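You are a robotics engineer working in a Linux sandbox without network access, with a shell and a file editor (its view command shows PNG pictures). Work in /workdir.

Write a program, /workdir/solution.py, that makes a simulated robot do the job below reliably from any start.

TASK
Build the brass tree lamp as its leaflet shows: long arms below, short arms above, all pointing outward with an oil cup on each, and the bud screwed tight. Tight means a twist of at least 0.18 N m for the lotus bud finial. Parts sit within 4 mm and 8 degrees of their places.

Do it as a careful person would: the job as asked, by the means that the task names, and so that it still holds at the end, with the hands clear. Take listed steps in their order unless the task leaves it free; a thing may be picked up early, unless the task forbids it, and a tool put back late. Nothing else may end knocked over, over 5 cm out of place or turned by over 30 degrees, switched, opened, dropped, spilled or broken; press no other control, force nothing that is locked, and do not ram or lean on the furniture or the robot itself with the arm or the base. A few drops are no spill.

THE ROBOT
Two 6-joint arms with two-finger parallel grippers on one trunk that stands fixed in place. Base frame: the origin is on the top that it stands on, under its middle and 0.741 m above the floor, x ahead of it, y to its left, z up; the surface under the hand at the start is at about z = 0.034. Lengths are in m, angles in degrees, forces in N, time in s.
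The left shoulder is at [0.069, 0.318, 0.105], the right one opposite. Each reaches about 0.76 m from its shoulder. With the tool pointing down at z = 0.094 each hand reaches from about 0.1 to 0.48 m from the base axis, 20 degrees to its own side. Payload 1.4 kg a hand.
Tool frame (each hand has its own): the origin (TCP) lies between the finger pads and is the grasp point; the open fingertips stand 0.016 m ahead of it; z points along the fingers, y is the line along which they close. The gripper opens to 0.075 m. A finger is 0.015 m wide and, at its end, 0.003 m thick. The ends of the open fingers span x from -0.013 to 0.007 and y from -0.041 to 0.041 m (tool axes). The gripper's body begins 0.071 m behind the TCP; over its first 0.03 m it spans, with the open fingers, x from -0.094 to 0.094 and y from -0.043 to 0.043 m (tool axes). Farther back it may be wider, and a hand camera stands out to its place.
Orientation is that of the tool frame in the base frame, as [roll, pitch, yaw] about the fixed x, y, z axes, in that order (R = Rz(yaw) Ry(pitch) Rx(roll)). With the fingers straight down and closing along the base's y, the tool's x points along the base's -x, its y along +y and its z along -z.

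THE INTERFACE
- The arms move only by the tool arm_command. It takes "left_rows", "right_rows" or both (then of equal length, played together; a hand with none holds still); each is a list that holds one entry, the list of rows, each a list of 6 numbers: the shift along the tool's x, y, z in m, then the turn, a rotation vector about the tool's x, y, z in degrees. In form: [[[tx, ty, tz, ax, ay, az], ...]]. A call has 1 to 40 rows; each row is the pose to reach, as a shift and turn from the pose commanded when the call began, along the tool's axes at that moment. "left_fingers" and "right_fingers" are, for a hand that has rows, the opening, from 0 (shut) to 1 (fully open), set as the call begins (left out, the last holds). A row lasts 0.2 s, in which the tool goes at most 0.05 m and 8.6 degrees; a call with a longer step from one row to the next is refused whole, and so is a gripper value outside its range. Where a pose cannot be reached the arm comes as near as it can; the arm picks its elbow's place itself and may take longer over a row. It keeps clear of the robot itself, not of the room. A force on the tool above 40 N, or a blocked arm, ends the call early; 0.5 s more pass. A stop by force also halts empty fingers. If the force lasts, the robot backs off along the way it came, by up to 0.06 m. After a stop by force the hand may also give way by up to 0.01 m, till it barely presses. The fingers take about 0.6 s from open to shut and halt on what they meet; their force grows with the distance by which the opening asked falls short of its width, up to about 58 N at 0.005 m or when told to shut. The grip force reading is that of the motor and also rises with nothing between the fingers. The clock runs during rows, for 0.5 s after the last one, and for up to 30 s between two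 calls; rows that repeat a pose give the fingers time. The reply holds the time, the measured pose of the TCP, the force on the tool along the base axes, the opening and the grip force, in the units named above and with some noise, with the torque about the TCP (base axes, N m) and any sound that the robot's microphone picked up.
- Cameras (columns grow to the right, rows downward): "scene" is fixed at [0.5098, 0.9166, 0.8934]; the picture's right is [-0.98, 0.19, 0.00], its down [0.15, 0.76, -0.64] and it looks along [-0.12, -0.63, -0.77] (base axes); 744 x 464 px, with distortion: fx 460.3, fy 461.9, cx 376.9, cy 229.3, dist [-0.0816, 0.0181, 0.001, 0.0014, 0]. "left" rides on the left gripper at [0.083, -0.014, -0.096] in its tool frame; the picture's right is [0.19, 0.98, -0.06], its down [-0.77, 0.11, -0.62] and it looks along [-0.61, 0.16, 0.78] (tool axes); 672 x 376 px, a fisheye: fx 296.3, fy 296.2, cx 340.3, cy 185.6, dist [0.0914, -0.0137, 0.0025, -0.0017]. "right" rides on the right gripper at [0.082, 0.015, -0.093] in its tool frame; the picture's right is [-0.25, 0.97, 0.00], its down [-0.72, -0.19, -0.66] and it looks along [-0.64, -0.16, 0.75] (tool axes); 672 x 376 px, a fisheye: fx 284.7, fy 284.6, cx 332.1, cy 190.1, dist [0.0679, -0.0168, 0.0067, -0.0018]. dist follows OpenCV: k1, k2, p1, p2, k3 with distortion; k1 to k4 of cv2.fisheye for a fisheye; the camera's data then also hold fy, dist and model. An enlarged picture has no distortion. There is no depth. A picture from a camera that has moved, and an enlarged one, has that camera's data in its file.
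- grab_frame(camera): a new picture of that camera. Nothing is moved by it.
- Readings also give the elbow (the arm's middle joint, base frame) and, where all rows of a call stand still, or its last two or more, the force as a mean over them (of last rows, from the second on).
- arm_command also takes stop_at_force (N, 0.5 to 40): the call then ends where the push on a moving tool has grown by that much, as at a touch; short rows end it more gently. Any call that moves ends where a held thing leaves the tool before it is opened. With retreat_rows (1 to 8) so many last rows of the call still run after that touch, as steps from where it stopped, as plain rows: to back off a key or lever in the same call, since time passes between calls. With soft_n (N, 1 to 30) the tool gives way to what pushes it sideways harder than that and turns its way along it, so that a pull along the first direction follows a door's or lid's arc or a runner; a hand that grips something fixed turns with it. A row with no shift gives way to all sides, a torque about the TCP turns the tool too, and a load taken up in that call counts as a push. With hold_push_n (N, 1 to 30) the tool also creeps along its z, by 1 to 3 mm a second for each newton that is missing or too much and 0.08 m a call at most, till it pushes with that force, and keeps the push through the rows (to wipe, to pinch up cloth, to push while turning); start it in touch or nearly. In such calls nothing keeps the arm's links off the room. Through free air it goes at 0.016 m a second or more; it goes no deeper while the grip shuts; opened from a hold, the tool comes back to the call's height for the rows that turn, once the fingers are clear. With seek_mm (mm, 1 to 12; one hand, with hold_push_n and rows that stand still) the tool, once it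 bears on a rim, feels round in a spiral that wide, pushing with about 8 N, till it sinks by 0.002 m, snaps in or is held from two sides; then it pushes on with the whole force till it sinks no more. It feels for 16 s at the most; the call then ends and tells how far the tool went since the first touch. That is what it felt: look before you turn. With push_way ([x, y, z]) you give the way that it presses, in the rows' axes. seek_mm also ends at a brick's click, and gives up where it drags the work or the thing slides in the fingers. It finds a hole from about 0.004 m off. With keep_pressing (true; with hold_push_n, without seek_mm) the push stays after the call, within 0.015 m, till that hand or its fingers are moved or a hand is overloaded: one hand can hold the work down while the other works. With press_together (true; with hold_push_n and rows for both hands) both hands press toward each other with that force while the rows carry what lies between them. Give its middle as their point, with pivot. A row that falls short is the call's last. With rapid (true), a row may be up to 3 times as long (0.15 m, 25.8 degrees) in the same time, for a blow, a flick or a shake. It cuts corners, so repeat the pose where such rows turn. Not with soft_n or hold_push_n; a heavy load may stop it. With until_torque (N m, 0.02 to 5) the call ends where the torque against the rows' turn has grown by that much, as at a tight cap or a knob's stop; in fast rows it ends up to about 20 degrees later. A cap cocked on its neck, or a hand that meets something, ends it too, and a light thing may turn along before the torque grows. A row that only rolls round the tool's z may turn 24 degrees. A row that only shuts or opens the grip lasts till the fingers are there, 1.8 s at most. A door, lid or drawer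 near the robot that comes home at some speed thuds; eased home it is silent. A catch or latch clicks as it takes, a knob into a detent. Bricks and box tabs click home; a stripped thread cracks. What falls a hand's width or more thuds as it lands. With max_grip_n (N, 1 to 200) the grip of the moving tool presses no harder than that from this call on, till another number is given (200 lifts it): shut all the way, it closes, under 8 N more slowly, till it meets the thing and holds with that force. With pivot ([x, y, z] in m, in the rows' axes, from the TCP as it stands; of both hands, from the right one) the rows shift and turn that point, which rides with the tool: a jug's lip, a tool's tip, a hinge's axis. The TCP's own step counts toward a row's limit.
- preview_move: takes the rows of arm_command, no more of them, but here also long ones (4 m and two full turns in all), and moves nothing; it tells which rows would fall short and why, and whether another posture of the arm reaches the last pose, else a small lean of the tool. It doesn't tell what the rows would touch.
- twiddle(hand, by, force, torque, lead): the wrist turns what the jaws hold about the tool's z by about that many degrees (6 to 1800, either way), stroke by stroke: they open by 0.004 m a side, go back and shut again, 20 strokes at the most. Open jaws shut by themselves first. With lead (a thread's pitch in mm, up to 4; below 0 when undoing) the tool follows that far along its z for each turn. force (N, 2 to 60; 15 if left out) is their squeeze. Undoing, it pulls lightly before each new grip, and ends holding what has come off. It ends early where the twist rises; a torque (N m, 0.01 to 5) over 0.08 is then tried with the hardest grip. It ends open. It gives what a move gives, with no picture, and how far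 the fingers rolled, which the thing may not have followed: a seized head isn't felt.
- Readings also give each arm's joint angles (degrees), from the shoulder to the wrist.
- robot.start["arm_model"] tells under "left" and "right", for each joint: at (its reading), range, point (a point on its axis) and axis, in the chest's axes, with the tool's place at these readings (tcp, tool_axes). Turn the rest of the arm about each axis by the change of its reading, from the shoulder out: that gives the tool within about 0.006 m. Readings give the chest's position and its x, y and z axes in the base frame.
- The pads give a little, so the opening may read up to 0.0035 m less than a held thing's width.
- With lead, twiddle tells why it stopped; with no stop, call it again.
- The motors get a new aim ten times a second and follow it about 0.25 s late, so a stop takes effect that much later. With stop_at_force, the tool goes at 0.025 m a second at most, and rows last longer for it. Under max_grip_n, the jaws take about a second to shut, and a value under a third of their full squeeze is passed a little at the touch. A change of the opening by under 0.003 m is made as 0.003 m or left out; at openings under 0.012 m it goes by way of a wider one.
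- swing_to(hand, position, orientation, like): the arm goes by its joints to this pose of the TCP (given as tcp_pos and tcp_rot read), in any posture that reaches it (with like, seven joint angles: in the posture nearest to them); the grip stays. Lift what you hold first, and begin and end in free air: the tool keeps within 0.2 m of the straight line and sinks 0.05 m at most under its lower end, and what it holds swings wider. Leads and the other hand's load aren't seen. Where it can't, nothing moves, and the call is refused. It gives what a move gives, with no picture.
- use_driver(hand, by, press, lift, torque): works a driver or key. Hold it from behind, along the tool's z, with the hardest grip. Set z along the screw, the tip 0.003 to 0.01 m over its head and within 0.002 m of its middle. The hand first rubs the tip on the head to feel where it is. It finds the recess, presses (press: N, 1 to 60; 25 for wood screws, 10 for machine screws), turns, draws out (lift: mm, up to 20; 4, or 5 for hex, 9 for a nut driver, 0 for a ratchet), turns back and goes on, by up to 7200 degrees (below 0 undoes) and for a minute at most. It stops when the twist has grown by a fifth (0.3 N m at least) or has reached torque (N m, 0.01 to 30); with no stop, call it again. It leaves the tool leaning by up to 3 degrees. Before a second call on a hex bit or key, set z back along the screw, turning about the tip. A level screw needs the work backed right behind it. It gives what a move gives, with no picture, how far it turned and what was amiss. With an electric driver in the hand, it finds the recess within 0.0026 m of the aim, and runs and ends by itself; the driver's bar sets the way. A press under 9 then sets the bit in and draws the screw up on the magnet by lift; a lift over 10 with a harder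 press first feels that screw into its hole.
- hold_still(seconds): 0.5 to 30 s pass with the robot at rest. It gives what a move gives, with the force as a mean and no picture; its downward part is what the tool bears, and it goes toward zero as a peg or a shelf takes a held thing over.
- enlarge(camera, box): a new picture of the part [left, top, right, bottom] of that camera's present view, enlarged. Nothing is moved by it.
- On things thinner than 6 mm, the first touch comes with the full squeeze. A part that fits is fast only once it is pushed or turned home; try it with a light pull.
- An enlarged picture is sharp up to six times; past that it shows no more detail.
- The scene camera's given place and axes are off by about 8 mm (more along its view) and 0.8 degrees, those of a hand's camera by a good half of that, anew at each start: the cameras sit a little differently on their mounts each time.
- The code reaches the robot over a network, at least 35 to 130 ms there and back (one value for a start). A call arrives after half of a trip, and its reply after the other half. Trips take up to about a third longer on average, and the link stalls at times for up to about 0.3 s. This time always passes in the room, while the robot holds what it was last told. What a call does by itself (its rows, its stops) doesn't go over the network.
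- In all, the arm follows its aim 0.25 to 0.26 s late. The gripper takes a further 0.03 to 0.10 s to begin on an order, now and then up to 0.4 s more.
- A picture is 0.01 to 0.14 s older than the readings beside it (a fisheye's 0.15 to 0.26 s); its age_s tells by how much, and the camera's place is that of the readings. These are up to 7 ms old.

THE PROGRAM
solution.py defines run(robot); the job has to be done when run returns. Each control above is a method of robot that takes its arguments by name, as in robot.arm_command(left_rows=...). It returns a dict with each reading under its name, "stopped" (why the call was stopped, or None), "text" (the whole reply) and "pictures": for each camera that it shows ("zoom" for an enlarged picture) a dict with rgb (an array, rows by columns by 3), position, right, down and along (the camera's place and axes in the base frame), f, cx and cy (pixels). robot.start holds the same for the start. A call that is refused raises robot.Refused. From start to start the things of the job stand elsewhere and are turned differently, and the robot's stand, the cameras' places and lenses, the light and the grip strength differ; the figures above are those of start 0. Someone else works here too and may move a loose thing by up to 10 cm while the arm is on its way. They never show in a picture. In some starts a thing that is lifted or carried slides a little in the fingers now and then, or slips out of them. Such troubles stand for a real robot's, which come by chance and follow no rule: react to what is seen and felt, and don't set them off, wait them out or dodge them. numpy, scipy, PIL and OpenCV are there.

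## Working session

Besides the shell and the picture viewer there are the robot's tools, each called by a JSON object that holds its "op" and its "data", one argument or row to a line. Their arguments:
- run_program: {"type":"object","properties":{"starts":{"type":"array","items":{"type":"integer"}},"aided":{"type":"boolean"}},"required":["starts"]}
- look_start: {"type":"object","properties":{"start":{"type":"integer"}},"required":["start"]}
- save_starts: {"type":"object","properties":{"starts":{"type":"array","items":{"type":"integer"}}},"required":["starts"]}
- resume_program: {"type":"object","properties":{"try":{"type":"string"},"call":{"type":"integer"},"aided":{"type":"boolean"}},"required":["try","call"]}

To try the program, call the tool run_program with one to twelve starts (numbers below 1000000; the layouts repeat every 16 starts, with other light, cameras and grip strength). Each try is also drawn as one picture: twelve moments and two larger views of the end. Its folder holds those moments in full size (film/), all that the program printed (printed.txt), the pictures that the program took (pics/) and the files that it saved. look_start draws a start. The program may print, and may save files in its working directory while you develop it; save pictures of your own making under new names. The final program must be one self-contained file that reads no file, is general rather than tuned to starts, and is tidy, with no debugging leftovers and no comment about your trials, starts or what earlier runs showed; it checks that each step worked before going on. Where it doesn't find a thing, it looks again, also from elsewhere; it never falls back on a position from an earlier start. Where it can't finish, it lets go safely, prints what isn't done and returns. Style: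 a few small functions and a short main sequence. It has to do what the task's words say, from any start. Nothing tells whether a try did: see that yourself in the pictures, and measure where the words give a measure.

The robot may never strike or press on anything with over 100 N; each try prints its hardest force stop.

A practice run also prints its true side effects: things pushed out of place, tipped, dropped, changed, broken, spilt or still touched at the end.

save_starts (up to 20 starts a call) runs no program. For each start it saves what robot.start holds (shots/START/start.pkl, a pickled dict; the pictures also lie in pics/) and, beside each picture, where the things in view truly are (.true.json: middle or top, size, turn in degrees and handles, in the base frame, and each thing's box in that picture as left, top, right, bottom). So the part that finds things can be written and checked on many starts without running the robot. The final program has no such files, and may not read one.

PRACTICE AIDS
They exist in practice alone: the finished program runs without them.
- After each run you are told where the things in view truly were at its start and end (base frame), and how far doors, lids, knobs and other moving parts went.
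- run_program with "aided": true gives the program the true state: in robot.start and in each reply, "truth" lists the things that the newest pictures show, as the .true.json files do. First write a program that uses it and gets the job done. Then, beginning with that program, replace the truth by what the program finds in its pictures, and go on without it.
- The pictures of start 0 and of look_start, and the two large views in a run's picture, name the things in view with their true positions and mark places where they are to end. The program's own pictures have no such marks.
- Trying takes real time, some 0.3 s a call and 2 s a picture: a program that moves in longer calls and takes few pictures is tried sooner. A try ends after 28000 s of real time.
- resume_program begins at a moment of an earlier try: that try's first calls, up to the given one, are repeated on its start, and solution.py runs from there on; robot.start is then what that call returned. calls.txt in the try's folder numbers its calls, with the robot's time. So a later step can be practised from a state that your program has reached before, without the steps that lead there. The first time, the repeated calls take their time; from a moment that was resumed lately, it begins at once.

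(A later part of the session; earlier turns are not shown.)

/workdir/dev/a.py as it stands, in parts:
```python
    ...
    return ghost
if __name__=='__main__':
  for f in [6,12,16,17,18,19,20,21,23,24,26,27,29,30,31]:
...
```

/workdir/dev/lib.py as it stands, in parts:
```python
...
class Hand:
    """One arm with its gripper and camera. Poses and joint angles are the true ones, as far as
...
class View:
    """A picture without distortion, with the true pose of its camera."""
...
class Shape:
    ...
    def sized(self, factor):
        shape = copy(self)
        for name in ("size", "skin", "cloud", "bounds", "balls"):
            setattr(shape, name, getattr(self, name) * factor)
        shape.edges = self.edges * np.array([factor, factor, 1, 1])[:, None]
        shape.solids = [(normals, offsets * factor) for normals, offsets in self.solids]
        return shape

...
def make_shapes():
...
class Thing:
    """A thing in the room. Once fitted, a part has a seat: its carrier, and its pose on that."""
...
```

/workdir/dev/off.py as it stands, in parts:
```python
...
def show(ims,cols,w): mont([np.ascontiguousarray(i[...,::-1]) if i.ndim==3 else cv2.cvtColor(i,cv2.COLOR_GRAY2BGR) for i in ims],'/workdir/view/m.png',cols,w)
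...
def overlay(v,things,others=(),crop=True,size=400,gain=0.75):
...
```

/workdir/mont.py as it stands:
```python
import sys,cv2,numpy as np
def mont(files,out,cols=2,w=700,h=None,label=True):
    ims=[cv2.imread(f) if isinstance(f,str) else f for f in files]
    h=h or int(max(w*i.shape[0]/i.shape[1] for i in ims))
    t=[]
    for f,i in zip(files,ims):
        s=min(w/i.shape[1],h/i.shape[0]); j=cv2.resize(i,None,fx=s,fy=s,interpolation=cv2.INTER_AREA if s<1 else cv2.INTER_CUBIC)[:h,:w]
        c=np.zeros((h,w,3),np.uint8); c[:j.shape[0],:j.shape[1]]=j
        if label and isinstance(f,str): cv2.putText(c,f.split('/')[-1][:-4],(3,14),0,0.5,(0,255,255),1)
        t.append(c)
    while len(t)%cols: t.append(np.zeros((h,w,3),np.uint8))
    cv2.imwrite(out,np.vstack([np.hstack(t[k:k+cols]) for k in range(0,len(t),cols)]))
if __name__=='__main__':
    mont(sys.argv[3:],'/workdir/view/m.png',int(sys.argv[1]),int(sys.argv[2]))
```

View /workdir/runs/029_start12/film.png

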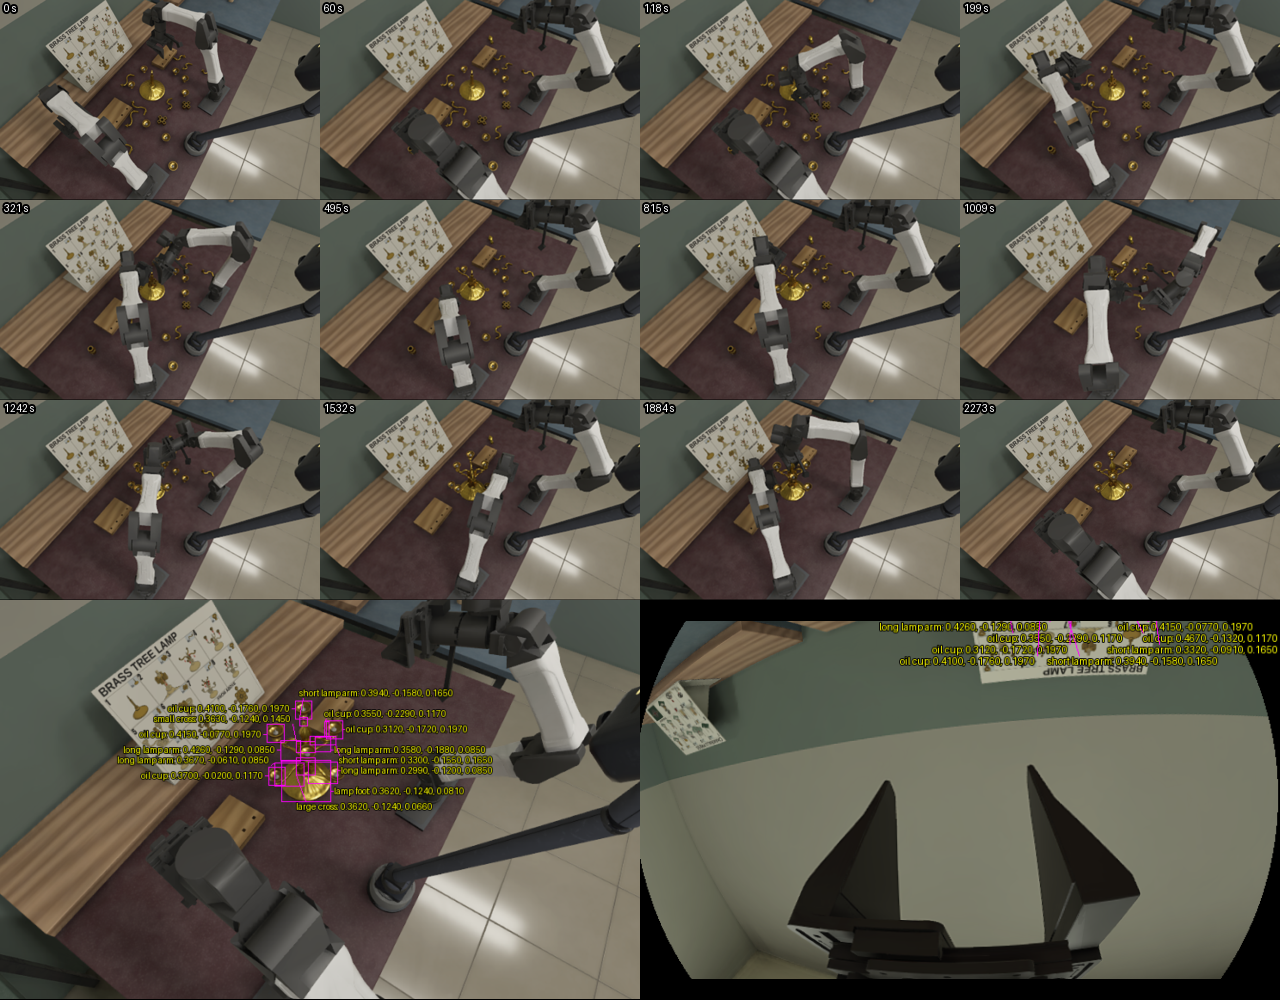

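```bash
cd /workdir; grep -n -B12 -m2 'SETBACK the fingers missed' runs/029_start16/log.txt | cut -c1-200; tail -42 runs/029_start16/log.txt | cut -c1-200; python3 -c "
import pickle;c=pickle.load(open('cache/16.pkl','rb'));print(c['size'],c['height'])"
```

```text
24- 140     glide settle [-0.3  0.8 -0.4] [ 0.2  0.  -0. ] z37.4 F [-0.6  0.1 -0.3] T [-0.02  0.    0.03]
25- 141     glide settle [-0.1 -0.4 -0.6] [-0.   0.   0.1] z37.1 F [ 0.7  0.3 -0.3] T [-0.02 -0.01  0.01]
26- 142     glide drag [-0.5  0.   0.4] [-0.1  0.1  0. ] z14.8 F [ 2.1  0.3 -0.3] T [0. 0. 0.]
27- 145     glide drag [ 1.7 -0.2  0.7] [-0.1 -0.2  0.1] z85.2 F [-0.5  0.2 -1.1] T [-0.02 -0.01 -0.03]
28- 145 look_about
29- 173 pick left large cross
30- 174     fingers left 27.0 -> 26.9 0.0 F [-0.4 -0.1  0.9]
31- 177   fit4 large cross q0.94 [ 0.3 -0.1  0. ] [-1.8  0.9 -0.2]
32- 179     glide pick [1.1 1.5 1.2] [ 0.1 -0.1 -0. ] z20.1 F [1.  1.2 0.5] T [-0.01  0.    0.  ]
33- 179   fit5 large cross q0.86 [ 0.1 -1.   0.5] [-0.2  0.2 -0.2]
34- 180     fingers left 0.0 -> 19.5 58.1 F [1.2 1.8 0.2]
35- 181     fingers left 27.0 -> 26.6 0.0 F [ 0.5  0.1 -0.1]
36: 181 SETBACK the fingers missed the large cross
37- 181     fingers left 27.0 -> 26.6 0.1 F [ 0.  -0.2  0. ]
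38- 183     glide let_go [0.4 0.9 2.2] [ 0.2 -0.3  0.2] z91.0 F [ 0.1 -0.3 -0.5] T [0.02 0.04 0.06]
39- 184 pick left large cross
40- 185     fingers left 27.0 -> 26.6 0.1 F [-1.  -0.3  0.5]
41- 186   fit6 large cross q0.95 [-0.6  2.3 -0.7] [-0.  -0.1 -1.7]
42- 188     glide pick [-0.1  1.6  1.5] [-0.1  0.   0.3] z20.2 F [ 0.  -0.3  0. ] T [ 0.02 -0.01  0.  ]
43- 189   fit7 large cross q0.88 [0.1 0.1 1. ] [0.  0.1 0.1]
44- 190     fingers left 0.0 -> 19.5 57.9 F [-0.5  0.6 -0.8]
45- 191     fingers left 27.0 -> 27.5 0.1 F [-0.9  0.  -0.7]
46: 191 SETBACK the fingers missed the large cross
 284     fingers left 27.0 -> 26.6 0.1 F [-0.6  1.2 -0.6]
 284 SETBACK the fingers missed the large cross
 284     fingers left 27.0 -> 26.6 0.0 F [-0.7 -0.2 -1.2]
 286     glide let_go [ 1.1 -0.5  1.2] [ 0.1 -0.   0. ] z91.1 F [ 0.5 -0.1 -0.2] T [-0.03 -0.01  0.02]
 287 pick left large cross
 287     fingers left 63.0 -> 62.7 0.0 F [-0.8 -1.5 -0.9]
 289   fit28 large cross q0.95 [ 0.6  0.6 -0.6] [-0.1 -0.1 -0.8]
 291     glide pick [0.7 0.8 1.1] [-0.  -0.   0.1] z18.9 F [-0.3 -1.4  0.7] T [-0.03  0.    0.02]
 292   fit29 large cross q0.90 [-0.  -0.1  0.1] [0.  0.2 0. ]
 293     fingers left 0.0 -> 50.6 58.1 F [ 0.6  0.3 -0.4]
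 297     glide pick [-1.  -1.3 -0.9] [-0.4  0.5  0.1] z88.6 F [ 1.2  1.7 -0.7] T [-0.02  0.03  0.01]
 298   fit30 large cross q0.93 [-0.6  1.5  0.3] [ 0.  -0.1  0. ]
 298 insert left large cross
 312   fit31 large cross q0.84 [-0.4 -0.1 -0.5] [-0.1  0.1  0. ] foot q0.89 [0.7 0.2 0.7] [ 0.1 -0.1  0.6]
 315     glide settle [-3.  -1.7 -0.7] [-0.3  0.7 -0.2] z197.0 F [ 0.9 -0.1 -1.2] T [ 0.    0.   -0.01]
 317     glide settle [-0.5  0.4 -1. ] [-0.1  0.3  0.3] z196.7 F [-0.6  0.2 -2.2] T [-0.01 -0.02  0.03]
 319     glide settle [-0.7  0.7  0.5] [-0.1  0.   0.1] z198.2 F [-0.9  0.5 -1.3] T [0.02 0.02 0.03]
 321     glide settle [ 0.1  0.1 -0.1] [-0.  -0.1 -0. ] z197.6 F [-0.3 -0.2 -1.3] T [0.02 0.01 0.03]
 323     glide settle [ 0.1  0.2 -0. ] [ 0.1 -0.   0. ] z184.7 F [ 0.4  0.1 -0.5] T [0.01 0.04 0.02]
 326     glide settle [0.5 0.  0.1] [-0.1  0.  -0.2] z171.8 F [-0.2  0.1 -1.8] T [ 0.01 -0.01  0.01]
 329     glide settle [ 0.4 -0.1  0.2] [ 0.1 -0.1 -0.2] z158.9 F [-0.7  0.4 -1.3] T [-0.02  0.03 -0.02]
 331     glide slide_on [ 0.3  0.2 -0.3] [ 0.2  0.1 -0.1] z152.5 F [-0.5  0.9 -1. ] T [-0.01  0.01  0.04]
 332     glide slide_on [-0.5 -0.4  0.3] [ 0.2  0.3 -0.2] z145.6 F [ 2.1  0.  -0.9] T [0.01 0.04 0.01]
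 333     glide slide_on [-0.1 -0.6  0. ] [ 0.2  0.3 -0.3] z137.9 F [ 0.1  1.2 -0.3] T [ 0.03  0.01 -0.02]
 334     glide slide_on [-0.7  0.5 -0. ] [ 0.2  0.2 -0.1] z130.5 F [ 1.2 -1.   0.1] T [0.02 0.02 0.  ]
 335     glide slide_on [-0.3  0.   0.4] [ 0.2  0.2 -0.1] z123.5 F [ 1.   0.6 -0.5] T [ 0.02 -0.02  0.02]
 336     glide slide_on [-0.4 -0.3 -0.2] [ 0.2  0.1 -0.2] z115.5 F [-0.1  0.5  0. ] T [-0.04  0.    0.01]
 337     glide slide_on [-0.4 -0.5 -0.3] [ 0.2  0.1 -0.2] z108.0 F [ 0.3 -0.1 -1.4] T [-0.03  0.04 -0.05]
 338     glide slide_on [-0.  -0.5  0.7] [ 0.2  0.1 -0.2] z101.6 F [-0.3 -0.2 -1.8] T [0.   0.05 0.05]
 339     glide slide_on [-0.  -0.3  0.4] [ 0.3  0.3 -0.1] z93.9 F [ 0.5 -0.6 -0.2] T [0.02 0.04 0.02]
 341     glide slide_on [-0.4 -0.3  0.3] [ 0.3  0.3 -0.2] z86.4 F [-1.5 -0.2  0.4] T [-0.08 -0.11 -0.03]
 342     glide slide_on [2.  0.1 4.6] [ 0.6 -0.6 -0.1] z83.4 F [-8.2 -1.5 11.2] T [ 0.   -0.17  0.01]
 345     glide slide_on [4.4 1.7 5.1] [ 0.5 -1.2  0.2] z83.3 F [-2.3  0.   3.6] T [ 0.01 -0.18 -0.03]
 347     glide slide_on [4.9 1.1 5.3] [ 0.8 -1.3  0.1] z83.0 F [-5.7 -1.3  3.4] T [ 0.18 -0.74 -0.04]
 350   fit32 large cross q0.76 [0. 0. 0.] [0.  0.3 0.3]
 350 SETBACK the large cross is not on its seat
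 356     glide insert [-2.1 -1.8 -1.8] [ 0.1  0.7 -0.2] z210.4 F [ 0.7  0.9 -1.4] T [0.   0.01 0.  ]
 356 put_down left
 368     glide reach [-0.4 -0.7  2.5] [ 0.2  0.3 -0.2] z21.9 F [-3.5 -1.1  4.5] T [-0.21  0.01 -0.02]
 369     fingers left 62.6 -> 62.7 0.1 F [-0.1 -0.1  0.5]
 370     glide let_go [ 0.  -0.4  0.5] [-0.1  0.1 -0.2] z91.3 F [-0.1 -0.2  0. ] T [ 0.02 -0.02  0.  ]
 371   fit33 large cross q0.96 [ 0.8 -1.2 -2.2] [ 0.2 -0.3 -0.5]
0.9366650768438919 -0.0013713176750793751
```

```bash
cd /workdir; cat dev/off.py; ls dev
```

```text
import sys,pickle,time,glob
sys.path[:0]=['/workdir/dev','/workdir']
import lib
from lib import *
from mont import mont
np.set_printoptions(precision=2,suppress=True,linewidth=200)
class Fake: pass
def _rs(self,k): self.__dict__.update(self.sized(k).__dict__)
Shape.resize=_rs
def load_survey(path):
    start,pics,ahead,edge,truth=pickle.load(open(path,'rb'))
    r=Fake();r.start=start;room=Room(r);room.ahead,room.edge=ahead,edge
    hands={h.name:h for h in room.hands};views=[]
    for n,p,o in pics:
        hands[n].opening=o;views.append(View(hands[n],p));views[-1].other_arm=hands[n].mate.body(PARKED*1.,.075)
    for h in room.hands: learn_colours(h,[v for v in views if v.hand is h][:13])
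    return room,views,start.get('truth')
def show(ims,cols,w): mont([np.ascontiguousarray(i[...,::-1]) if i.ndim==3 else cv2.cvtColor(i,cv2.COLOR_GRAY2BGR) for i in ims],'/workdir/view/m.png',cols,w)
def load_close(d='/workdir/runs/012_start12/'):
    room,views,truth=load_survey(d+'survey.pkl');h,poses,errs=pickle.load(open(d+'poses.pkl','rb'));room.height=h
    for hd,e in zip(room.hands,errs): hd.set_errors(e)
    for v,p in zip(views,poses): v.pose=p
    zs=[]
    for i,t,p in pickle.load(open(d+'zooms.pkl','rb')):
        v=View(views[i].hand,p);v.pose=views[i].pose;v.truth=t;v.station=i;zs.append(v)
    return room,views,zs,truth
def upright(v,size=660,gain=1.0):
    u=v.project(v.eye+v.pose[:3,:3]@np.r_[(np.array(v.rgb.shape[1::-1])/2-v.centre)/v.f,1]*0.2+np.array([[0,0,0],[0,0,.001]]));d=u[1]-u[0]
    M=cv2.getRotationMatrix2D((336,336),np.degrees(np.arctan2(d[0],-d[1])),size/672)
    return (255*(cv2.warpAffine(v.rgb,M,(672,672),flags=cv2.INTER_CUBIC)/255.)**gain).astype(np.uint8)
def ortho(v,T,xr,yr,px=8,s=0.967,gain=0.7,gridstep=5):
    xs=np.arange(xr[0],xr[1],1/px);ys=np.arange(yr[1],yr[0],-1/px)
    P=np.stack([*np.meshgrid(xs,ys),np.zeros((len(ys),len(xs)))],-1)*MM*s
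    im=cv2.remap(v.rgb,v.project(P@T[:3,:3].T+T[:3,3]).astype(np.float32),None,cv2.INTER_LINEAR)
    im=(255*(im/255.)**gain).astype(np.uint8);o=im.copy()
    for x in range(-200,200,gridstep):
        c=int(round((x-xr[0])*px));cv2.line(o,(c,0),(c,9999),(0,255,255) if x%10==0 else (255,255,255),1)
        c2=int(round((yr[1]-x)*px));cv2.line(o,(0,c2),(9999,c2),(0,255,255) if x%10==0 else (255,255,255),1)
    im=cv2.addWeighted(im,.75,o,.25,0)
    for x in range(-200,200,10):
        cv2.putText(im,str(x),(int((x-xr[0])*px)+2,12),0,.42,(0,255,255),1);cv2.putText(im,str(x),(1,int((yr[1]-x)*px)-2),0,.42,(0,255,255),1)
    return im
def facing(v,p):
    d=unit((v.eye-p)*[1,1,0]);T=shift(p);T[:3,:3]=np.c_[np.cross(Z,d),Z,d];return T
_ee=lib.edge_equations
def ee(thing,view,pose,*a):
    view.fitted=pose;return _ee(thing,view,pose,*a)
lib.edge_equations=ee
def overlay(v,things,others=(),crop=True,size=400,gain=0.75):
    P=[];C=[]
    for t in things:
        o=t.outline(v,[*others,*things])
        if not len(o[0]): continue
        fp=getattr(v,'fitted',v.pose);good=_ee(t,v,fp,o,1)[2];P.append(v.project(apply(v.pose@inv(fp)@t.pose,o[0])));C.append(good)
    im=(255*(v.rgb/255.)**gain).astype(np.uint8)
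    if not P: return cv2.resize(im,(size,size))
    P=np.vstack(P);C=np.concatenate(C);c=(P.min(0)+P.max(0))/2;half=np.ptp(P,axis=0).max()*.6+8
    if not crop: c=np.array(im.shape[1::-1])/2;half=c.max()
    k=size/2/half;M=np.array([[k,0,size/2-k*c[0]],[0,k,size/2-k*c[1]]]);im=cv2.warpAffine(im,M,(size,size),flags=cv2.INTER_CUBIC)
    for p,g in zip(P*k+M[:,2],C): cv2.circle(im,(int(p[0]*16),int(p[1]*16)),12,(0,255,0) if g else (255,0,0),-1,cv2.LINE_AA,4)
    return im

def calibrated(path):
    import os
    room,views,truth=load_survey(path);c=path.replace('survey.pkl','poses.pkl')
    if not os.path.exists(c):
        h=calibrate(room.hands,views);pickle.dump((h,[v.pose for v in views],[hd.errors for hd in room.hands]),open(c,'wb'))
    room.height,poses,errs=pickle.load(open(c,'rb'))
    for hd,e in zip(room.hands,errs): hd.set_errors(e)
    for v,p in zip(views,poses): v.pose=p
    return room,views,truth
def mosaic(room,views,step=.002):
    acc=0;W=0;n=(int(1.05/step),int(1.5/step));G=grid(np.arange(n[0])*step-.1,np.arange(n[1])*step-.7,[0])[:,:,0]
    for v in views:
        im=v.plan_view(np.dstack([v.rgb,(~v.fingers&(v.rgb.max(2)>0))]).astype(np.float32),[-.1,-.7,room.height+.01],step,n)
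        w=(im[...,3]>.99)*(unit(v.eye-G)[...,2])**20;acc=acc+im[...,:3]*w[...,None];W=W+w
    im=(acc/(W[...,None]+1e-12)).astype(np.uint8)
    im[np.abs(G@room.ahead-room.edge)<step/2]=(0,255,255)
    for t in room.things:
        u=((t.skin[::25,:2]-[-.1,-.7])/step+.5).astype(int).clip(0,np.array(n)-1)
        if 'block' in t.kind or t.kind=='foot': cv2.polylines(im,[cv2.convexHull(u[:,::-1].astype(np.int32))],True,(0,255,0))
        else: im[u[:,0],u[:,1]]={'cup':(0,0,255),'long arm':(0,255,0),'short arm':(0,255,255),'large cross':(255,0,0),'small cross':(255,0,255)}.get(t.kind,(255,255,255))
    return im
def furnished(f):
    p=sorted(glob.glob(f'/workdir/runs/0*_start{f}/things.pkl'))[0];room,views,truth=calibrated(p.replace('things','survey'))
    s,ts=pickle.load(open(p,'rb'));room.shapes=make_shapes();room.scale=s
    for sh in room.shapes.values(): sh.resize(s)
    room.things=[Thing(k,room.shapes[k],T) for k,T in ts]
    return room,views
def spath(f): return glob.glob(f'/workdir/runs/01[1356]_start{f}/survey.pkl')[0]
def furnished(f,name='things'):
    p=spath(f);room,views,truth=calibrated(p);base=make_shapes();refine_shelf(room,views)
    room.things=[Thing(k,base[k].sized(s),T) for k,T,s in pickle.load(open(p.replace('survey',name),'rb'))]
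    room.size=room.things[0].shape.size;room.shapes={k:sh.sized(room.size) for k,sh in base.items()};room.truth=truth
    return room,views
from scipy.optimize import least_squares
def resect(room,views,v,G=None,search=45):
    P0=v.pose;G=G or [grain(w,room.height) for w in views]
    for search in (search,8):
        g=grain(v,room.height);A=[];B=[]
        for w,gj in zip(views,G):
            if w is not v:
                for spot in sorted(g[2]&gj[2]):
                    try: o=patch_offset(gj,g,np.array(spot),search)
                    except Exception: o=None
                    if o is not None: A.append([*np.array(spot)*MM,room.height]);B.append(v.project(np.array([*(spot+o)*MM,room.height])))
        A=np.array(A);B=np.array(B)
        if len(A)<5: v.pose=P0;return None
        def r(x): v.pose=P0@screw(x*[1e-3,1e-3,1e-3,1,1,1]);return (v.project(A)-B).ravel()
        s=least_squares(r,np.zeros(6),loss='soft_l1');s=least_squares(r,s.x,loss='cauchy');r(s.x)
    P=v.pose;v.pose=P0
    return P,len(A),np.median(np.abs(s.fun)),A
__pycache__
a.py
all.sh
b.py
bot0.py
cached.py
close_poses.pkl
dry.py
ed.py
errfit.py
kin.py
lib.py
main_c.py
main_close.py
main_survey.py
main_x.py
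mkcache.py
mock.py
off.py
plot.py
prelude.py
sfm.py
sfm_006_start12.pkl
sfm_006_start4.pkl
sfm_006_start9.pkl
shapefit.py
t_all.py
t_edge.py
t_find.py
t_fit.py
t_free.py
t_mock.py
t_plan.py
t_shape.py
t_shape2.py
trace.py
```

```bash
cd /workdir; cat dev/t_fit.py; head -28 runs/029_start16/log.txt | cut -c1-150
```

```text
from off import *
room,views,zs,truth=load_close();h=room.height
t=time.time();S=make_shapes();print('shapes',time.time()-t,{k:len(s.skin) for k,s in S.items()})
for s in S.values(): s.resize(.967)
def at(x,y,yaw,z=0): return shift([x,y,h+z])@turn(Z,yaw)
init={'lamp foot':('foot',at(.357,-.124,-91)),'large cross':('large cross',at(.196,-.004,71)),'small cross':('small cross',at(.146,-.156,-99)),
'oil cup':('cup',at(.476,-.072,0)),'short lamp arm':('short arm',at(.245,-.128,155,.005)@turn(X,86)),'long lamp arm':('long arm',at(.299,.008,17,.005)@turn(X,86))}
c=[v.truth['centre'] for v in zs if v.truth['name']=='oil cup'][0];init['oil cup']=('cup',at(c[0]-.005,c[1]-.003,0))
ims=[];out={}
for name,(kind,T) in init.items():
    th=Thing(kind,S[kind],T);vs=[v for v in zs if v.truth['name']==name]
    for sp in ([3*MM]*3+[4]*3,[MM]*3+[2]*3):
        t=time.time();k=fit({th:np.diag(sp)},vs,sizes=1e-6);print(kind,len(vs),round(time.time()-t,2),round(th.quality,2),unscrew(inv(T)@th.pose)*[1e3,1e3,1e3,1,1,1])
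    out[name]=th.pose;ims+=[overlay(v,[th],size=380) for v in (vs[:2] if kind!='foot' else [zs[k] for k in (4,14,32,48,13)])]
pickle.dump(out,open('close_poses.pkl','wb'))
show(ims,5,380)
  42 shelve long arm
  43 drag long arm
  50     fingers left 0.0 -> 0.0 44.7 F [-0.9 -0.6  0.7]
  53   fit1 long arm q0.88 [ 1.  -4.1 -1.3] [ 0.1  0.2 -0.4]
  54     glide settle [ 0.1  0.4 -0.5] [-0.   0.2  0. ] z35.9 F [-0.8 -0.1  1. ] T [-0.01  0.05 -0.01]
  56     glide drag [0.2 0.1 0.4] [ 0.1 -0.  -0. ] z13.5 F [0.3 0.1 0. ] T [ 0.05  0.03 -0.02]
  59     glide drag [ 0.1  1.3 -0.7] [0.1 0.  0.1] z82.4 F [-1.3  0.8 -0.7] T [-0.02  0.   -0.04]
  59 look_about
  87 shelve long arm
  88 drag long arm
  91     fingers left 0.0 -> 0.0 44.5 F [0.3 0.2 1. ]
  93   fit2 long arm q0.85 [-0.8 -5.7 -0.8] [ 0.5  0.4 -0.3]
  95     glide settle [-0.7  1.1 -2.6] [-0.   0.2  0. ] z35.2 F [-1.6  0.2  1. ] T [0.01 0.   0.01]
  96     glide settle [-0.6 -1.4 -1.7] [ 0.1  0.3 -0.1] z36.1 F [ 1.7  0.4 -0.8] T [-0.01 -0.01 -0.01]
  97     glide settle [ 0.2 -0.5  0.7] [-0.  -0.1  0. ] z38.5 F [-0.7  0.7 -0.8] T [ 0.02 -0.03  0.02]
  98     glide settle [ 1.8 -0.7  5.4] [-0.1 -0.6 -0. ] z43.2 F [-3.   0.1 -0.1] T [ 0.01 -0.03  0.03]
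 100     glide drag [ 0.2  0.2 -0.8] [0.  0.  0.1] z13.6 F [-0.3 -0.2 -0.3] T [ 0.   -0.03  0.01]
 103     glide drag [0.9 0.  0.6] [ 0.1 -0.2  0. ] z85.1 F [ 0.2 -0.5 -0.7] T [-0.05 -0.01 -0.05]
 103 look_about
 131 shelve long arm
 131 drag long arm
 136     fingers left 0.0 -> 0.0 44.3 F [0.7 0.5 0.2]
 139   fit3 long arm q0.86 [-0.9 -4.5 -0.6] [ 0.6  0.2 -0.2]
 140     glide settle [-0.3  0.8 -0.4] [ 0.2  0.  -0. ] z37.4 F [-0.6  0.1 -0.3] T [-0.02  0.    0.03]
 141     glide settle [-0.1 -0.4 -0.6] [-0.   0.   0.1] z37.1 F [ 0.7  0.3 -0.3] T [-0.02 -0.01  0.01]
 142     glide drag [-0.5  0.   0.4] [-0.1  0.1  0. ] z14.8 F [ 2.1  0.3 -0.3] T [0. 0. 0.]
 145     glide drag [ 1.7 -0.2  0.7] [-0.1 -0.2  0.1] z85.2 F [-0.5  0.2 -1.1] T [-0.02 -0.01 -0.03]
 145 look_about
```

```bash
cd /workdir; cat > dev/fits.py <<'E'
"""python3 fits.py RUN n1 n2 ... [-full]: overlays of traced fits"""
from off import *
BASE=make_shapes()
def thing(p): return Thing(p[0],BASE[p[0]].sized(p[2]),p[1])
def loadfit(run,n):
    pre,post,others,vs=pickle.load(open(glob.glob(f'/workdir/runs/{run}/fit{n}.pkl')[0],'rb'))
    views=[]
    for d in vs:
        v=View.__new__(View);h=Hand.__new__(Hand);h.mount,h.palm,h.grey,h.table_hue=d['hand'];h.name=d['name']
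        v.__dict__.update(d,hand=h,rgb=cv2.imdecode(d['rgb'],1));views.append(v)
    return {thing(p):s for p,s in pre},post,[thing(p) for p in others],views
if __name__=='__main__':
    full='-full' in sys.argv;ims=[]
    for a in sys.argv[1:]:
        if a[0]=='-': continue
        if '_' in a: run=a;continue
        sp,post,others,views=loadfit(run,a)
        for t,(T,q) in zip(sp,post): t.pose=T
        for v in views:
            im=overlay(v,[] if '-bare' in sys.argv else list(sp),others,crop=not full,size=480);cv2.putText(im,f'{a} {v.hand.name}',(4,16),0,.6,(255,255,255),2);ims.append(im)
    show(ims,min(len(ims),4),480)
E
cd dev; python3 fits.py 029_start16 4 5 7 32 -full
```

```text
(no output)
```

View /workdir/view/m.png

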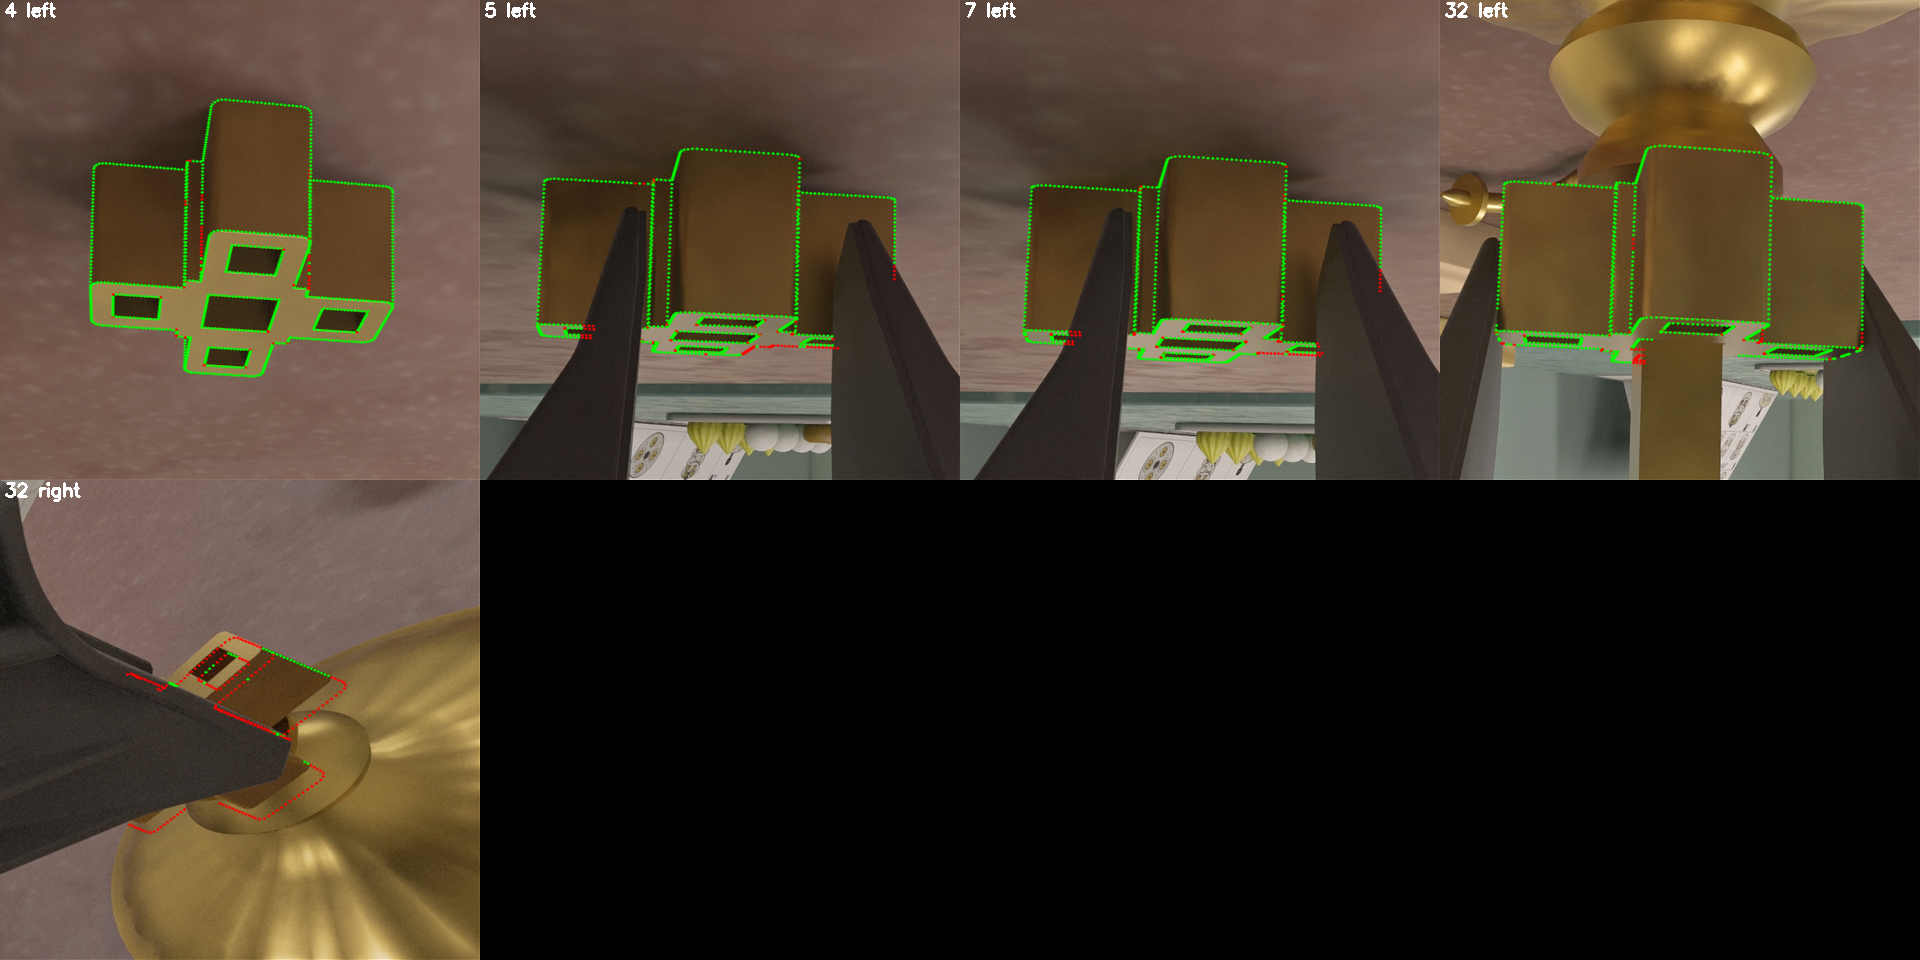

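```bash
cd /workdir; grep -v '^ *[0-9]* *\(glide\|fingers\)' runs/029_start20/log.txt | cut -c1-330 | head -100
```

```text
  39 pick left large cross
  49   fit1 large cross q0.88 [-1.4 -0.7  0.1] [ 0.5  0.6 -0.2]
  52   fit2 large cross q0.87 [1.4 0.9 0. ] [-0.1  0.5  0.2]
  57   fit3 large cross q0.92 [-0.5 -0.2  0.3] [-0.6  0.8  0. ]
  57 insert left large cross
  89   fit4 large cross q0.90 [-0.5 -0.2 -0.5] [-1.2  0.2 -0.1] foot q0.81 [0.7 0.4 0.1] [-0.4 -0.1  0.3]
 121   fit5 large cross q0.71 [ 0.3 -0.1  0.1] [ 0.1 -0.1 -0. ]
 126   fit6 large cross q0.69 [-0.1  0.7 -0. ] [ 0.7 -0.2  0.1]
 133 pick right long arm
 141   fit7 long arm q0.82 [ 0.1  0.3 -0.8] [-0.1  0.4 -0.1]
 144   fit8 long arm q0.89 [ 0.1  0.6 -0.1] [0.1 0.3 0.2]
 148   fit9 long arm q0.17 [ 1.5  0.3 -4.4] [-7.4 -3.9 -4. ]
 148   fit10 long arm q0.18 [ -1.1  11.1 -11.4] [-10.9   6.4  -4.3]
 148   fit11 long arm q0.24 [  0.2   7.8 -16.6] [-15.5  -0.2  -5.1]
 148 SETBACK the long arm is not where it should be
 151 insert right long arm
 167   fit12 long arm q0.35 [-0.1  7.1 -0.7] [ 1.3  3.1 10. ] large cross q0.83 [2.2 0.3 0.9] [0.3 0.2 0.2]
 167   fit13 long arm q0.43 [ 0.1  7.1 -2.7] [ 1.6  8.9 10.4] large cross q0.86 [2.7 0.3 0.6] [ 0.4  0.2 -0. ]
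 168   fit14 long arm q0.21 [1.7 7.6 4.6] [ 2.5 17.5 16.1] large cross q0.82 [2.5 0.3 0.7] [0.4 0.1 0.1]
 173   fit15 long arm q0.28 [ 4.8 -1.5 -0.3] [-0.7 -1.  -0.9] large cross q0.89 [-1.   0.8 -0.1] [0.1 0.  0. ]
 174   fit16 long arm q0.25 [-2.4 -3.5  0.6] [-1.5  6.7 -1.6] large cross q0.82 [-1.   0.8 -0.1] [ 0.1  0.1 -0. ]
 174   fit17 long arm q0.42 [ -1.6 -10.2   1.7] [-17.9   3.3  -6.4] large cross q0.86 [-1.   0.8 -0.1] [0.1 0.  0. ]
 176 SETBACK the right arm was stopped: out of reach
 176     TEXT ['right hand out of reach, approached as far as the arm can: row 2 (row 2: joint 4 at its end (1 is at the shoulder); short by 0.003 m and 2.0 degrees)'] [73.7, 20.4, 61.8, -86.4, -42.6, 91.3] [0.4, 11.3, 10.3, 75.3, -46.0, 47.6]
 181 hand_over long arm right
 195   fit18 long arm q0.60 [ 0.1 -0.3 -0.7] [-1.7 -2.8  1. ]
 204   fit19 long arm q0.64 [-1.4  1.  -0.1] [ 0.6 -0.1  0.4]
 204 insert left long arm
 217 SETBACK the left arm finds no free way
 239   fit20 long arm q0.77 [-0.6 -0.2  0.6] [ 0.2 -0.4  0.3] large cross q0.93 [-1.2 -0.4 -0.7] [-0.  -0.   0.2]
 246   fit21 long arm q0.81 [ 0.2  0.9 -0.4] [-0.4 -0.2  0.1] large cross q0.93 [ 0.   0.7 -0.7] [ 0.2 -0.1 -0. ]
 253   fit22 long arm q0.47 [ 0.7 -0.2  0.3] [-0.8 -4.   1.5] large cross q0.90 [ 0.3  0.4 -0.1] [-0.  0. -0.]
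 254   fit23 long arm q0.49 [ 0.8 -0.3  0.4] [-0.8 -4.2  1.4] large cross q0.89 [ 0.3  0.4 -0.1] [-0. -0. -0.]
 254   fit24 long arm q0.40 [0.6 0.2 0.1] [-0.6 -3.   1.3] large cross q0.90 [ 0.3  0.4 -0.1] [-0.  0. -0.]
 299 SETBACK the long arm does not slide on
 303 put_down left
 304 SETBACK the long arm cannot be laid down as it is held
 307 hand_over long arm left
 316 SETBACK the left arm finds no free way
 329 SETBACK the left arm finds no free way
 333 hand_over long arm left
 347 SETBACK the left arm finds no free way
 357 SETBACK the left arm finds no free way
 357 put_down left
 357 SETBACK the long arm cannot be laid down as it is held
 360 hand_over long arm left
 389   fit25 long arm q0.69 [-0.6  0.1  1. ] [-4.   3.2 -0.7]
 399   fit26 long arm q0.63 [ 1.7 -0.6 -0.6] [ 0.1  0.6 -0.1]
 399 insert right long arm
 409   fit27 long arm q0.83 [-0.1 -0.5  0. ] [ 0.1 -0.3 -0.1] large cross q0.09 [0.8 3.8 2.1] [ 0.1 -0.3 -0.1]
 409   fit28 long arm q0.79 [-0.3 -0.6  0. ] [ 0.1  0.  -0. ] large cross q0.09 [11.7  5.7 -3.9] [ 0.4 -0.1 -1. ]
 410   fit29 long arm q0.82 [-0.3 -0.9  0. ] [ 0.1  0.1 -0.1] large cross q0.12 [19.7 13.1 -8. ] [1.3 1.  0.8]
 410 SETBACK the large cross is not where it should be
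 410 review_lamp
 410 look_about
 453   fit30 foot q0.65 [25.  38.3 -0. ] [0. 0. 0.]
 453   fit31 large cross q0.71 [-0.6 -0.3 -0. ] [-0.  -0.  -0.4]
 453 inspect large cross
 464   fit32 large cross q0.88 [2.7 0.9 0.4] [ 0.2 -0.2  0.2]
 468 insert right long arm
 480   fit33 long arm q0.83 [-0.   0.5 -0.1] [ 0.2 -0.2  0.2] large cross q0.85 [-1.6  1.2  0.4] [ 0.   0.2 -0.2]
 493   fit34 long arm q0.80 [ 0.4 -0.6  0.1] [ 0.2 -0.1 -0. ] large cross q0.78 [ 0.6 -0.8 -0.1] [ 0.2 -0.3  0.1]
 499   fit35 long arm q0.87 [-0.7 -0.4  0.3] [ 3.  -0.3  0.3] large cross q0.84 [-0.1  0.2  0.6] [ 1.5 -0.1 -0. ]
 504 pick left long arm
 513   fit36 long arm q0.89 [-0.1 -0.4 -0.5] [-0.2 -0.1 -0.1]
 516   fit37 long arm q0.89 [0.6 0.6 0.7] [-0.3  0.1  0.5]
 521   fit38 long arm q0.81 [ 1.1 -2.6 -0.1] [ 0.5 -0.3  3.1]
 521 insert left long arm
 533   fit39 long arm q0.82 [-0.8  0.7  1.4] [-0.3  0.2  0. ] large cross q0.86 [-0.   0.3 -0.6] [ 0.3 -0.2 -0.1]
 550   fit40 long arm q0.78 [-0.4 -0.1  0.4] [ 0.3  0.8 -0.1] large cross q0.80 [-0.7 -0.1 -0.3] [-0.9  0.4 -0.3]
 555   fit41 long arm q0.85 [ 0.5 -1.6 -0.4] [0.6 3.1 0.2] large cross q0.84 [-0.3 -1.   0.6] [1.2 1.6 0.3]
 557 pick left long arm
 564   fit42 long arm q0.82 [-0.1 -0.7 -0.2] [-0.3 -0.   0.1]
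 565 SETBACK the left arm was stopped: out of reach
 565     TEXT ["left hand out of reach, approached as far as the arm can: row 11 (row 11: the arm would meet the robot's body; short by 0.004 m and 1.0 degrees)"] [65.1, -14.6, 58.5, 56.2, -10.0, -35.4] [-0.7, -42.1, 0.2, 61.4, 0.6, -0.3]
 569 pick left long arm
 571   fit43 long arm q0.83 [ 0.7 -0.1  0.2] [-0.2 -0.  -0.1]
 574   fit44 long arm q0.88 [-0.   0.1  0. ] [-0.1 -0.  -0. ]
 579   fit45 long arm q0.89 [-1.4 -0.9 -1.4] [ 0.1 -0.7 -0.3]
 579 hand_over long arm left
 594   fit46 long arm q0.84 [-0.5  1.3  0.4] [ 1.2 -0.2  0.3]
 604   fit47 long arm q0.83 [ 0.2 -0.1 -0.3] [-0.2 -0.2  0.4]
 604 insert right long arm
 620   fit48 long arm q0.82 [ 0.6 -0.2  0.3] [ 0.  -0.1  0.1] large cross q0.86 [ 3.1 -1.6  0.4] [-0.  -0.1  0. ]
 705   fit49 long arm q0.59 [-2.3 -1.   1.5] [-3.3 -2.1 -1.8] large cross q0.65 [-1.7  0.8 -1. ] [-1.4 -1.5 -2.9]
 705 SETBACK the long arm is not on its seat
 711 insert right long arm
 716   fit50 long arm q0.87 [ 2.2  0.2 -1. ] [0.7 0.8 0.4] large cross q0.89 [0.1 0.1 0.4] [0.9 1.  2.1]
 733   fit51 long arm q0.83 [-0.7 -0.6  0.2] [-0.1 -0.1  0. ] large cross q0.78 [-0.6 -0.5  0.3] [-0.1  0.1  0.1]
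 738   fit52 long arm q0.61 [-0.4  1.2 -1.1] [-1.2 -2.2  0.4] large cross q0.87 [ 0.3 -0.1 -0.6] [-1.6 -1.4 -0.2]
 739 shelve long arm
 739 drag long arm
 744 SETBACK no hand reaches the long arm
 745 shelve long arm
 745 drag long arm
 749 SETBACK no hand reaches the long arm
 750 shelve long arm
 751 drag long arm
 755 SETBACK no hand reaches the long arm
 756 shelve long arm
```

```bash
cd /workdir; awk '$1>=254 && $1<=303' runs/029_start20/log.txt | cut -c1-150; echo; awk '$1>=620 && $1<=733' runs/029_start20/log.txt | cut -c1-150; cd dev; python3 fits.py 029_start20 8 9 11 22 48 -full
```

```text
 254   fit23 long arm q0.49 [ 0.8 -0.3  0.4] [-0.8 -4.2  1.4] large cross q0.89 [ 0.3  0.4 -0.1] [-0. -0. -0.]
 254   fit24 long arm q0.40 [0.6 0.2 0.1] [-0.6 -3.   1.3] large cross q0.90 [ 0.3  0.4 -0.1] [-0.  0. -0.]
 259     glide line_up [-3.2 -8.9 11. ] [-4.   0.1 -1.8] z145.2 F [-4.1 -2.   5.7] T [ 0.05 -0.39  0.06]
 263     glide settle [ -5.2 -13.4  21. ] [-7.   0.8 -1.9] z143.2 F [-3.9  1.1 13.3] T [ 0.16 -0.37  0.09]
 266     glide slide_on [ -5.5 -15.5  25.5] [-8.4  0.5 -2.3] z141.8 F [-4.3  3.4 17.5] T [ 0.3  -0.41  0.12]
 270     glide slide_on [ -5.6 -15.8  25.7] [-8.7  0.7 -2.2] z141.5 F [-4.3  4.3 17.9] T [ 0.31 -0.49  0.18]
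 274     glide slide_on [ -3.8 -15.4  22.5] [-8.1 -0.4 -2.7] z137.8 F [-4.4 -1.4 11.8] T [ 0.27 -0.4   0.14]
 278     glide slide_on [ -5.4 -14.5  22.3] [-7.7  0.2 -2.3] z137.0 F [-5.7  0.3 13.3] T [ 0.29 -0.74  0.31]
 281     glide slide_on [ -3.8 -16.   21.6] [-7.7 -0.4 -2.9] z135.9 F [-3.6 -2.6 11.2] T [ 0.24 -0.39  0.11]
 285     glide slide_on [ -4.7 -14.5  21.4] [-7.5  0.2 -1.9] z135.2 F [-1.8  1.  16.4] T [ 0.39 -0.54  0.37]
 288     glide slide_on [ -4.8 -15.1  21.3] [-7.6 -0.4 -2.9] z134.5 F [-5.  -2.5 12.2] T [ 0.26 -0.45  0.18]
 291     glide slide_on [ -4.1 -15.   21.3] [-7.6  0.1 -1.8] z134.1 F [-5.  -3.3 12.4] T [ 0.41 -0.58  0.32]
 295     glide slide_on [ -2.6 -13.   19.8] [-6.6 -0.5 -2.6] z132.1 F [-1.5 -0.3 11.4] T [ 0.25 -0.13  0.02]
 299     glide slide_on [ -6.3 -13.2  19.3] [-6.9  0.3 -1.9] z131.1 F [-5.6  0.1 14.3] T [ 0.33 -0.97  0.35]
 299 SETBACK the long arm does not slide on
 303     glide insert [ 2.9  1.4 -7.2] [ 1.4 -1.5 -0.9] z132.1 F [-0.7 -3.  -3.6] T [-0.22 -0.31 -0.03]
 303 put_down left

 620   fit48 long arm q0.82 [ 0.6 -0.2  0.3] [ 0.  -0.1  0.1] large cross q0.86 [ 3.1 -1.6  0.4] [-0.  -0.1  0. ]
 622     glide settle [-1.  -1.3 -2.8] [-0.8  0.2  0.2] z136.7 F [-0.1 -0.1 -0.4] T [-0.04  0.01 -0.01]
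 624     glide settle [-1.1  0.2 -0.9] [-0.   0.2  0.1] z138.6 F [ 0.   0.4 -1.3] T [-0.01  0.    0.  ]
 626     glide settle [ 0.6 -1.3  0.2] [ 0.1 -0.   0. ] z139.7 F [-0.1  1.1 -0.8] T [ 0.   -0.03  0.01]
 627     glide settle [0.2 0.3 0.7] [-0.2  0.1  0. ] z140.2 F [ 0.1 -0.6 -0.5] T [-0.02  0.02 -0.03]
 630     glide slide_on [0.6 0.3 1.2] [ 0.1 -0.  -0.1] z134.7 F [-0.3  1.  -0.7] T [-0.03 -0.02 -0.05]
 631     glide slide_on [0.9 1.2 6.7] [ 0.6 -0.6 -0.2] z132.6 F [-2.4 -1.5  4.3] T [-0.07  0.03 -0.1 ]
 635     glide slide_on [0.6 2.1 7.1] [ 0.8 -0.8 -0.2] z132.6 F [-2.9 -2.4  2.4] T [-0.02 -0.04 -0.02]
 638     glide slide_on [0.8 2.5 7.2] [ 1.2 -0.9 -0.4] z132.1 F [-2.9 -0.7  3.4] T [-0.09 -0.02 -0.06]
 642     glide slide_on [1.3 3.7 7.6] [ 1.3 -0.8 -0.5] z132.1 F [-0.6 -2.2  2.1] T [-0.01 -0.02 -0.05]
 645     glide slide_on [0.2 3.9 8.5] [ 1.6 -0.7 -0.3] z132.5 F [-4.1 -0.3  4.6] T [-0.07  0.04 -0.05]
 649     glide slide_on [1.5 3.4 8.6] [ 1.7 -1.2 -0.5] z132.2 F [-2.7  0.9  4.6] T [-0.07 -0.02 -0.03]
 653     glide slide_on [0.9 6.  9.2] [ 2.1 -0.7 -0.3] z132.0 F [-3.1  0.5  2.3] T [-0.01 -0.02 -0.02]
 657     glide slide_on [0.1 4.8 9.2] [ 2.  -0.8 -0.2] z131.7 F [-4.   0.8  5.3] T [-0.06 -0.02 -0.01]
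 660     glide slide_on [0.7 4.4 4.5] [ 1.5 -0.3 -0.1] z126.5 F [ 0.8 -0.5 -0.8] T [ 0.06 -0.02  0.01]
 662     glide slide_on [0.1 5.2 7.4] [ 1.8 -0.5  0.4] z125.8 F [-0.4 -0.5  1.4] T [0.04 0.01 0.02]
 666     glide slide_on [0.4 5.5 7.1] [ 2.1 -0.4 -0.1] z125.0 F [-1.6 -1.3  0.6] T [ 0.09 -0.06 -0.03]
 669     glide slide_on [0.4 4.8 7.3] [ 2.  -0.5 -0.5] z124.7 F [-4.8 -0.1  3.9] T [ 0.07  0.04 -0.04]
 672     glide slide_on [1.  5.9 7.4] [ 2.4 -0.5 -0.4] z124.4 F [-1.3  1.6  1.9] T [ 0.08 -0.04  0.04]
 676     glide slide_on [-0.5  5.2  7.5] [ 2.  -0.4 -0.4] z123.8 F [-3.3 -3.5  2.9] T [ 0.1   0.05 -0.13]
 679     glide slide_on [0.8 4.4 7.6] [ 2.  -0.5 -0.3] z123.6 F [-1.9 -2.   1.5] T [ 0.05  0.01 -0.07]
 683     glide slide_on [0.2 5.6 7.1] [ 2.4 -0.3 -0.5] z122.4 F [-1.2 -0.4  1. ] T [ 0.11 -0.03  0.04]
 686     glide slide_on [-0.9  3.4  6.7] [ 1.2 -0.4  0.1] z121.6 F [-3.9  0.2  3.5] T [0.04 0.01 0.01]
 690     glide slide_on [1.3 3.4 6.1] [ 1.4 -0.4 -0.7] z120.5 F [-0.3  0.5  0.6] T [ 0.06 -0.05 -0.03]
 692     glide slide_on [0.  4.2 8.2] [ 1.5 -0.3 -0.1] z119.1 F [-3.1 -4.6  4.2] T [ 0.08 -0.01 -0.07]
 695     glide slide_on [0.1 4.3 7.6] [ 1.7 -0.5 -0.6] z118.0 F [-3.5 -1.5  3.1] T [ 0.06 -0.01 -0.04]
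 698     glide slide_on [-0.2  3.5  6.5] [ 1.6 -0.5 -0.6] z116.4 F [-4.5 -2.7  2.1] T [ 0.1   0.02 -0.02]
 702     glide slide_on [0.5 4.6 5.7] [ 1.9 -0.4 -0.1] z115.1 F [-1.9 -1.8  0.8] T [0.03 0.01 0.03]
 705   fit49 long arm q0.59 [-2.3 -1.   1.5] [-3.3 -2.1 -1.8] large cross q0.65 [-1.7  0.8 -1. ] [-1.4 -1.5 -2.9]
 705 SETBACK the long arm is not on its seat
 709     glide insert [-1.4 -0.7 -2. ] [-0.6  0.2  0.2] z154.5 F [-0.3 -0.9 -1.9] T [ 0.   -0.01 -0.04]
 711 insert right long arm
 716   fit50 long arm q0.87 [ 2.2  0.2 -1. ] [0.7 0.8 0.4] large cross q0.89 [0.1 0.1 0.4] [0.9 1.  2.1]
 718     glide settle [-0.8 -1.4 -2.6] [-0.9  0.3  0. ] z136.0 F [-0.6  0.6 -0.4] T [0. 0. 0.]
 720     glide settle [-1.2  0.5 -0.4] [-0.   0.1  0.2] z138.2 F [ 0.5 -1.1 -1. ] T [-0.06 -0.01 -0.02]
 722     glide settle [-0.3 -0.  -0.2] [ 0.1 -0.   0. ] z138.4 F [-0.1  0.2 -0.8] T [-0.01 -0.03  0.02]
 724     glide slide_on [ 0.4 -0.5  1.1] [ 0.1 -0.1 -0.1] z133.7 F [-0.8 -0.7  0.4] T [-0.01 -0.06  0.01]
 726     glide slide_on [ 0.6 -0.5  2. ] [ 0.3 -0.2 -0.1] z127.1 F [ 0.3 -0.2 -0.4] T [-0.04 -0.01 -0.01]
 727     glide slide_on [ 0.5 -0.8  3.2] [ 0.5 -0.2 -0.1] z120.8 F [ 0.1 -0.7  0.8] T [ 0.02 -0.05  0.04]
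 729     glide slide_on [ 0.4 -0.5  0.9] [ 0.1 -0.2  0.1] z117.9 F [ 0.4  0.5 -0.1] T [-0.02  0.01  0.02]
 730     glide slide_on [ 0.2 -0.3  3. ] [ 0.4 -0.2 -0.2] z113.0 F [-0.7 -0.1  0.3] T [-0.03 -0.06 -0.04]
 733   fit51 long arm q0.83 [-0.7 -0.6  0.2] [-0.1 -0.1  0. ] large cross q0.78 [-0.6 -0.5  0.3] [-0.1  0.1  0.1]
```

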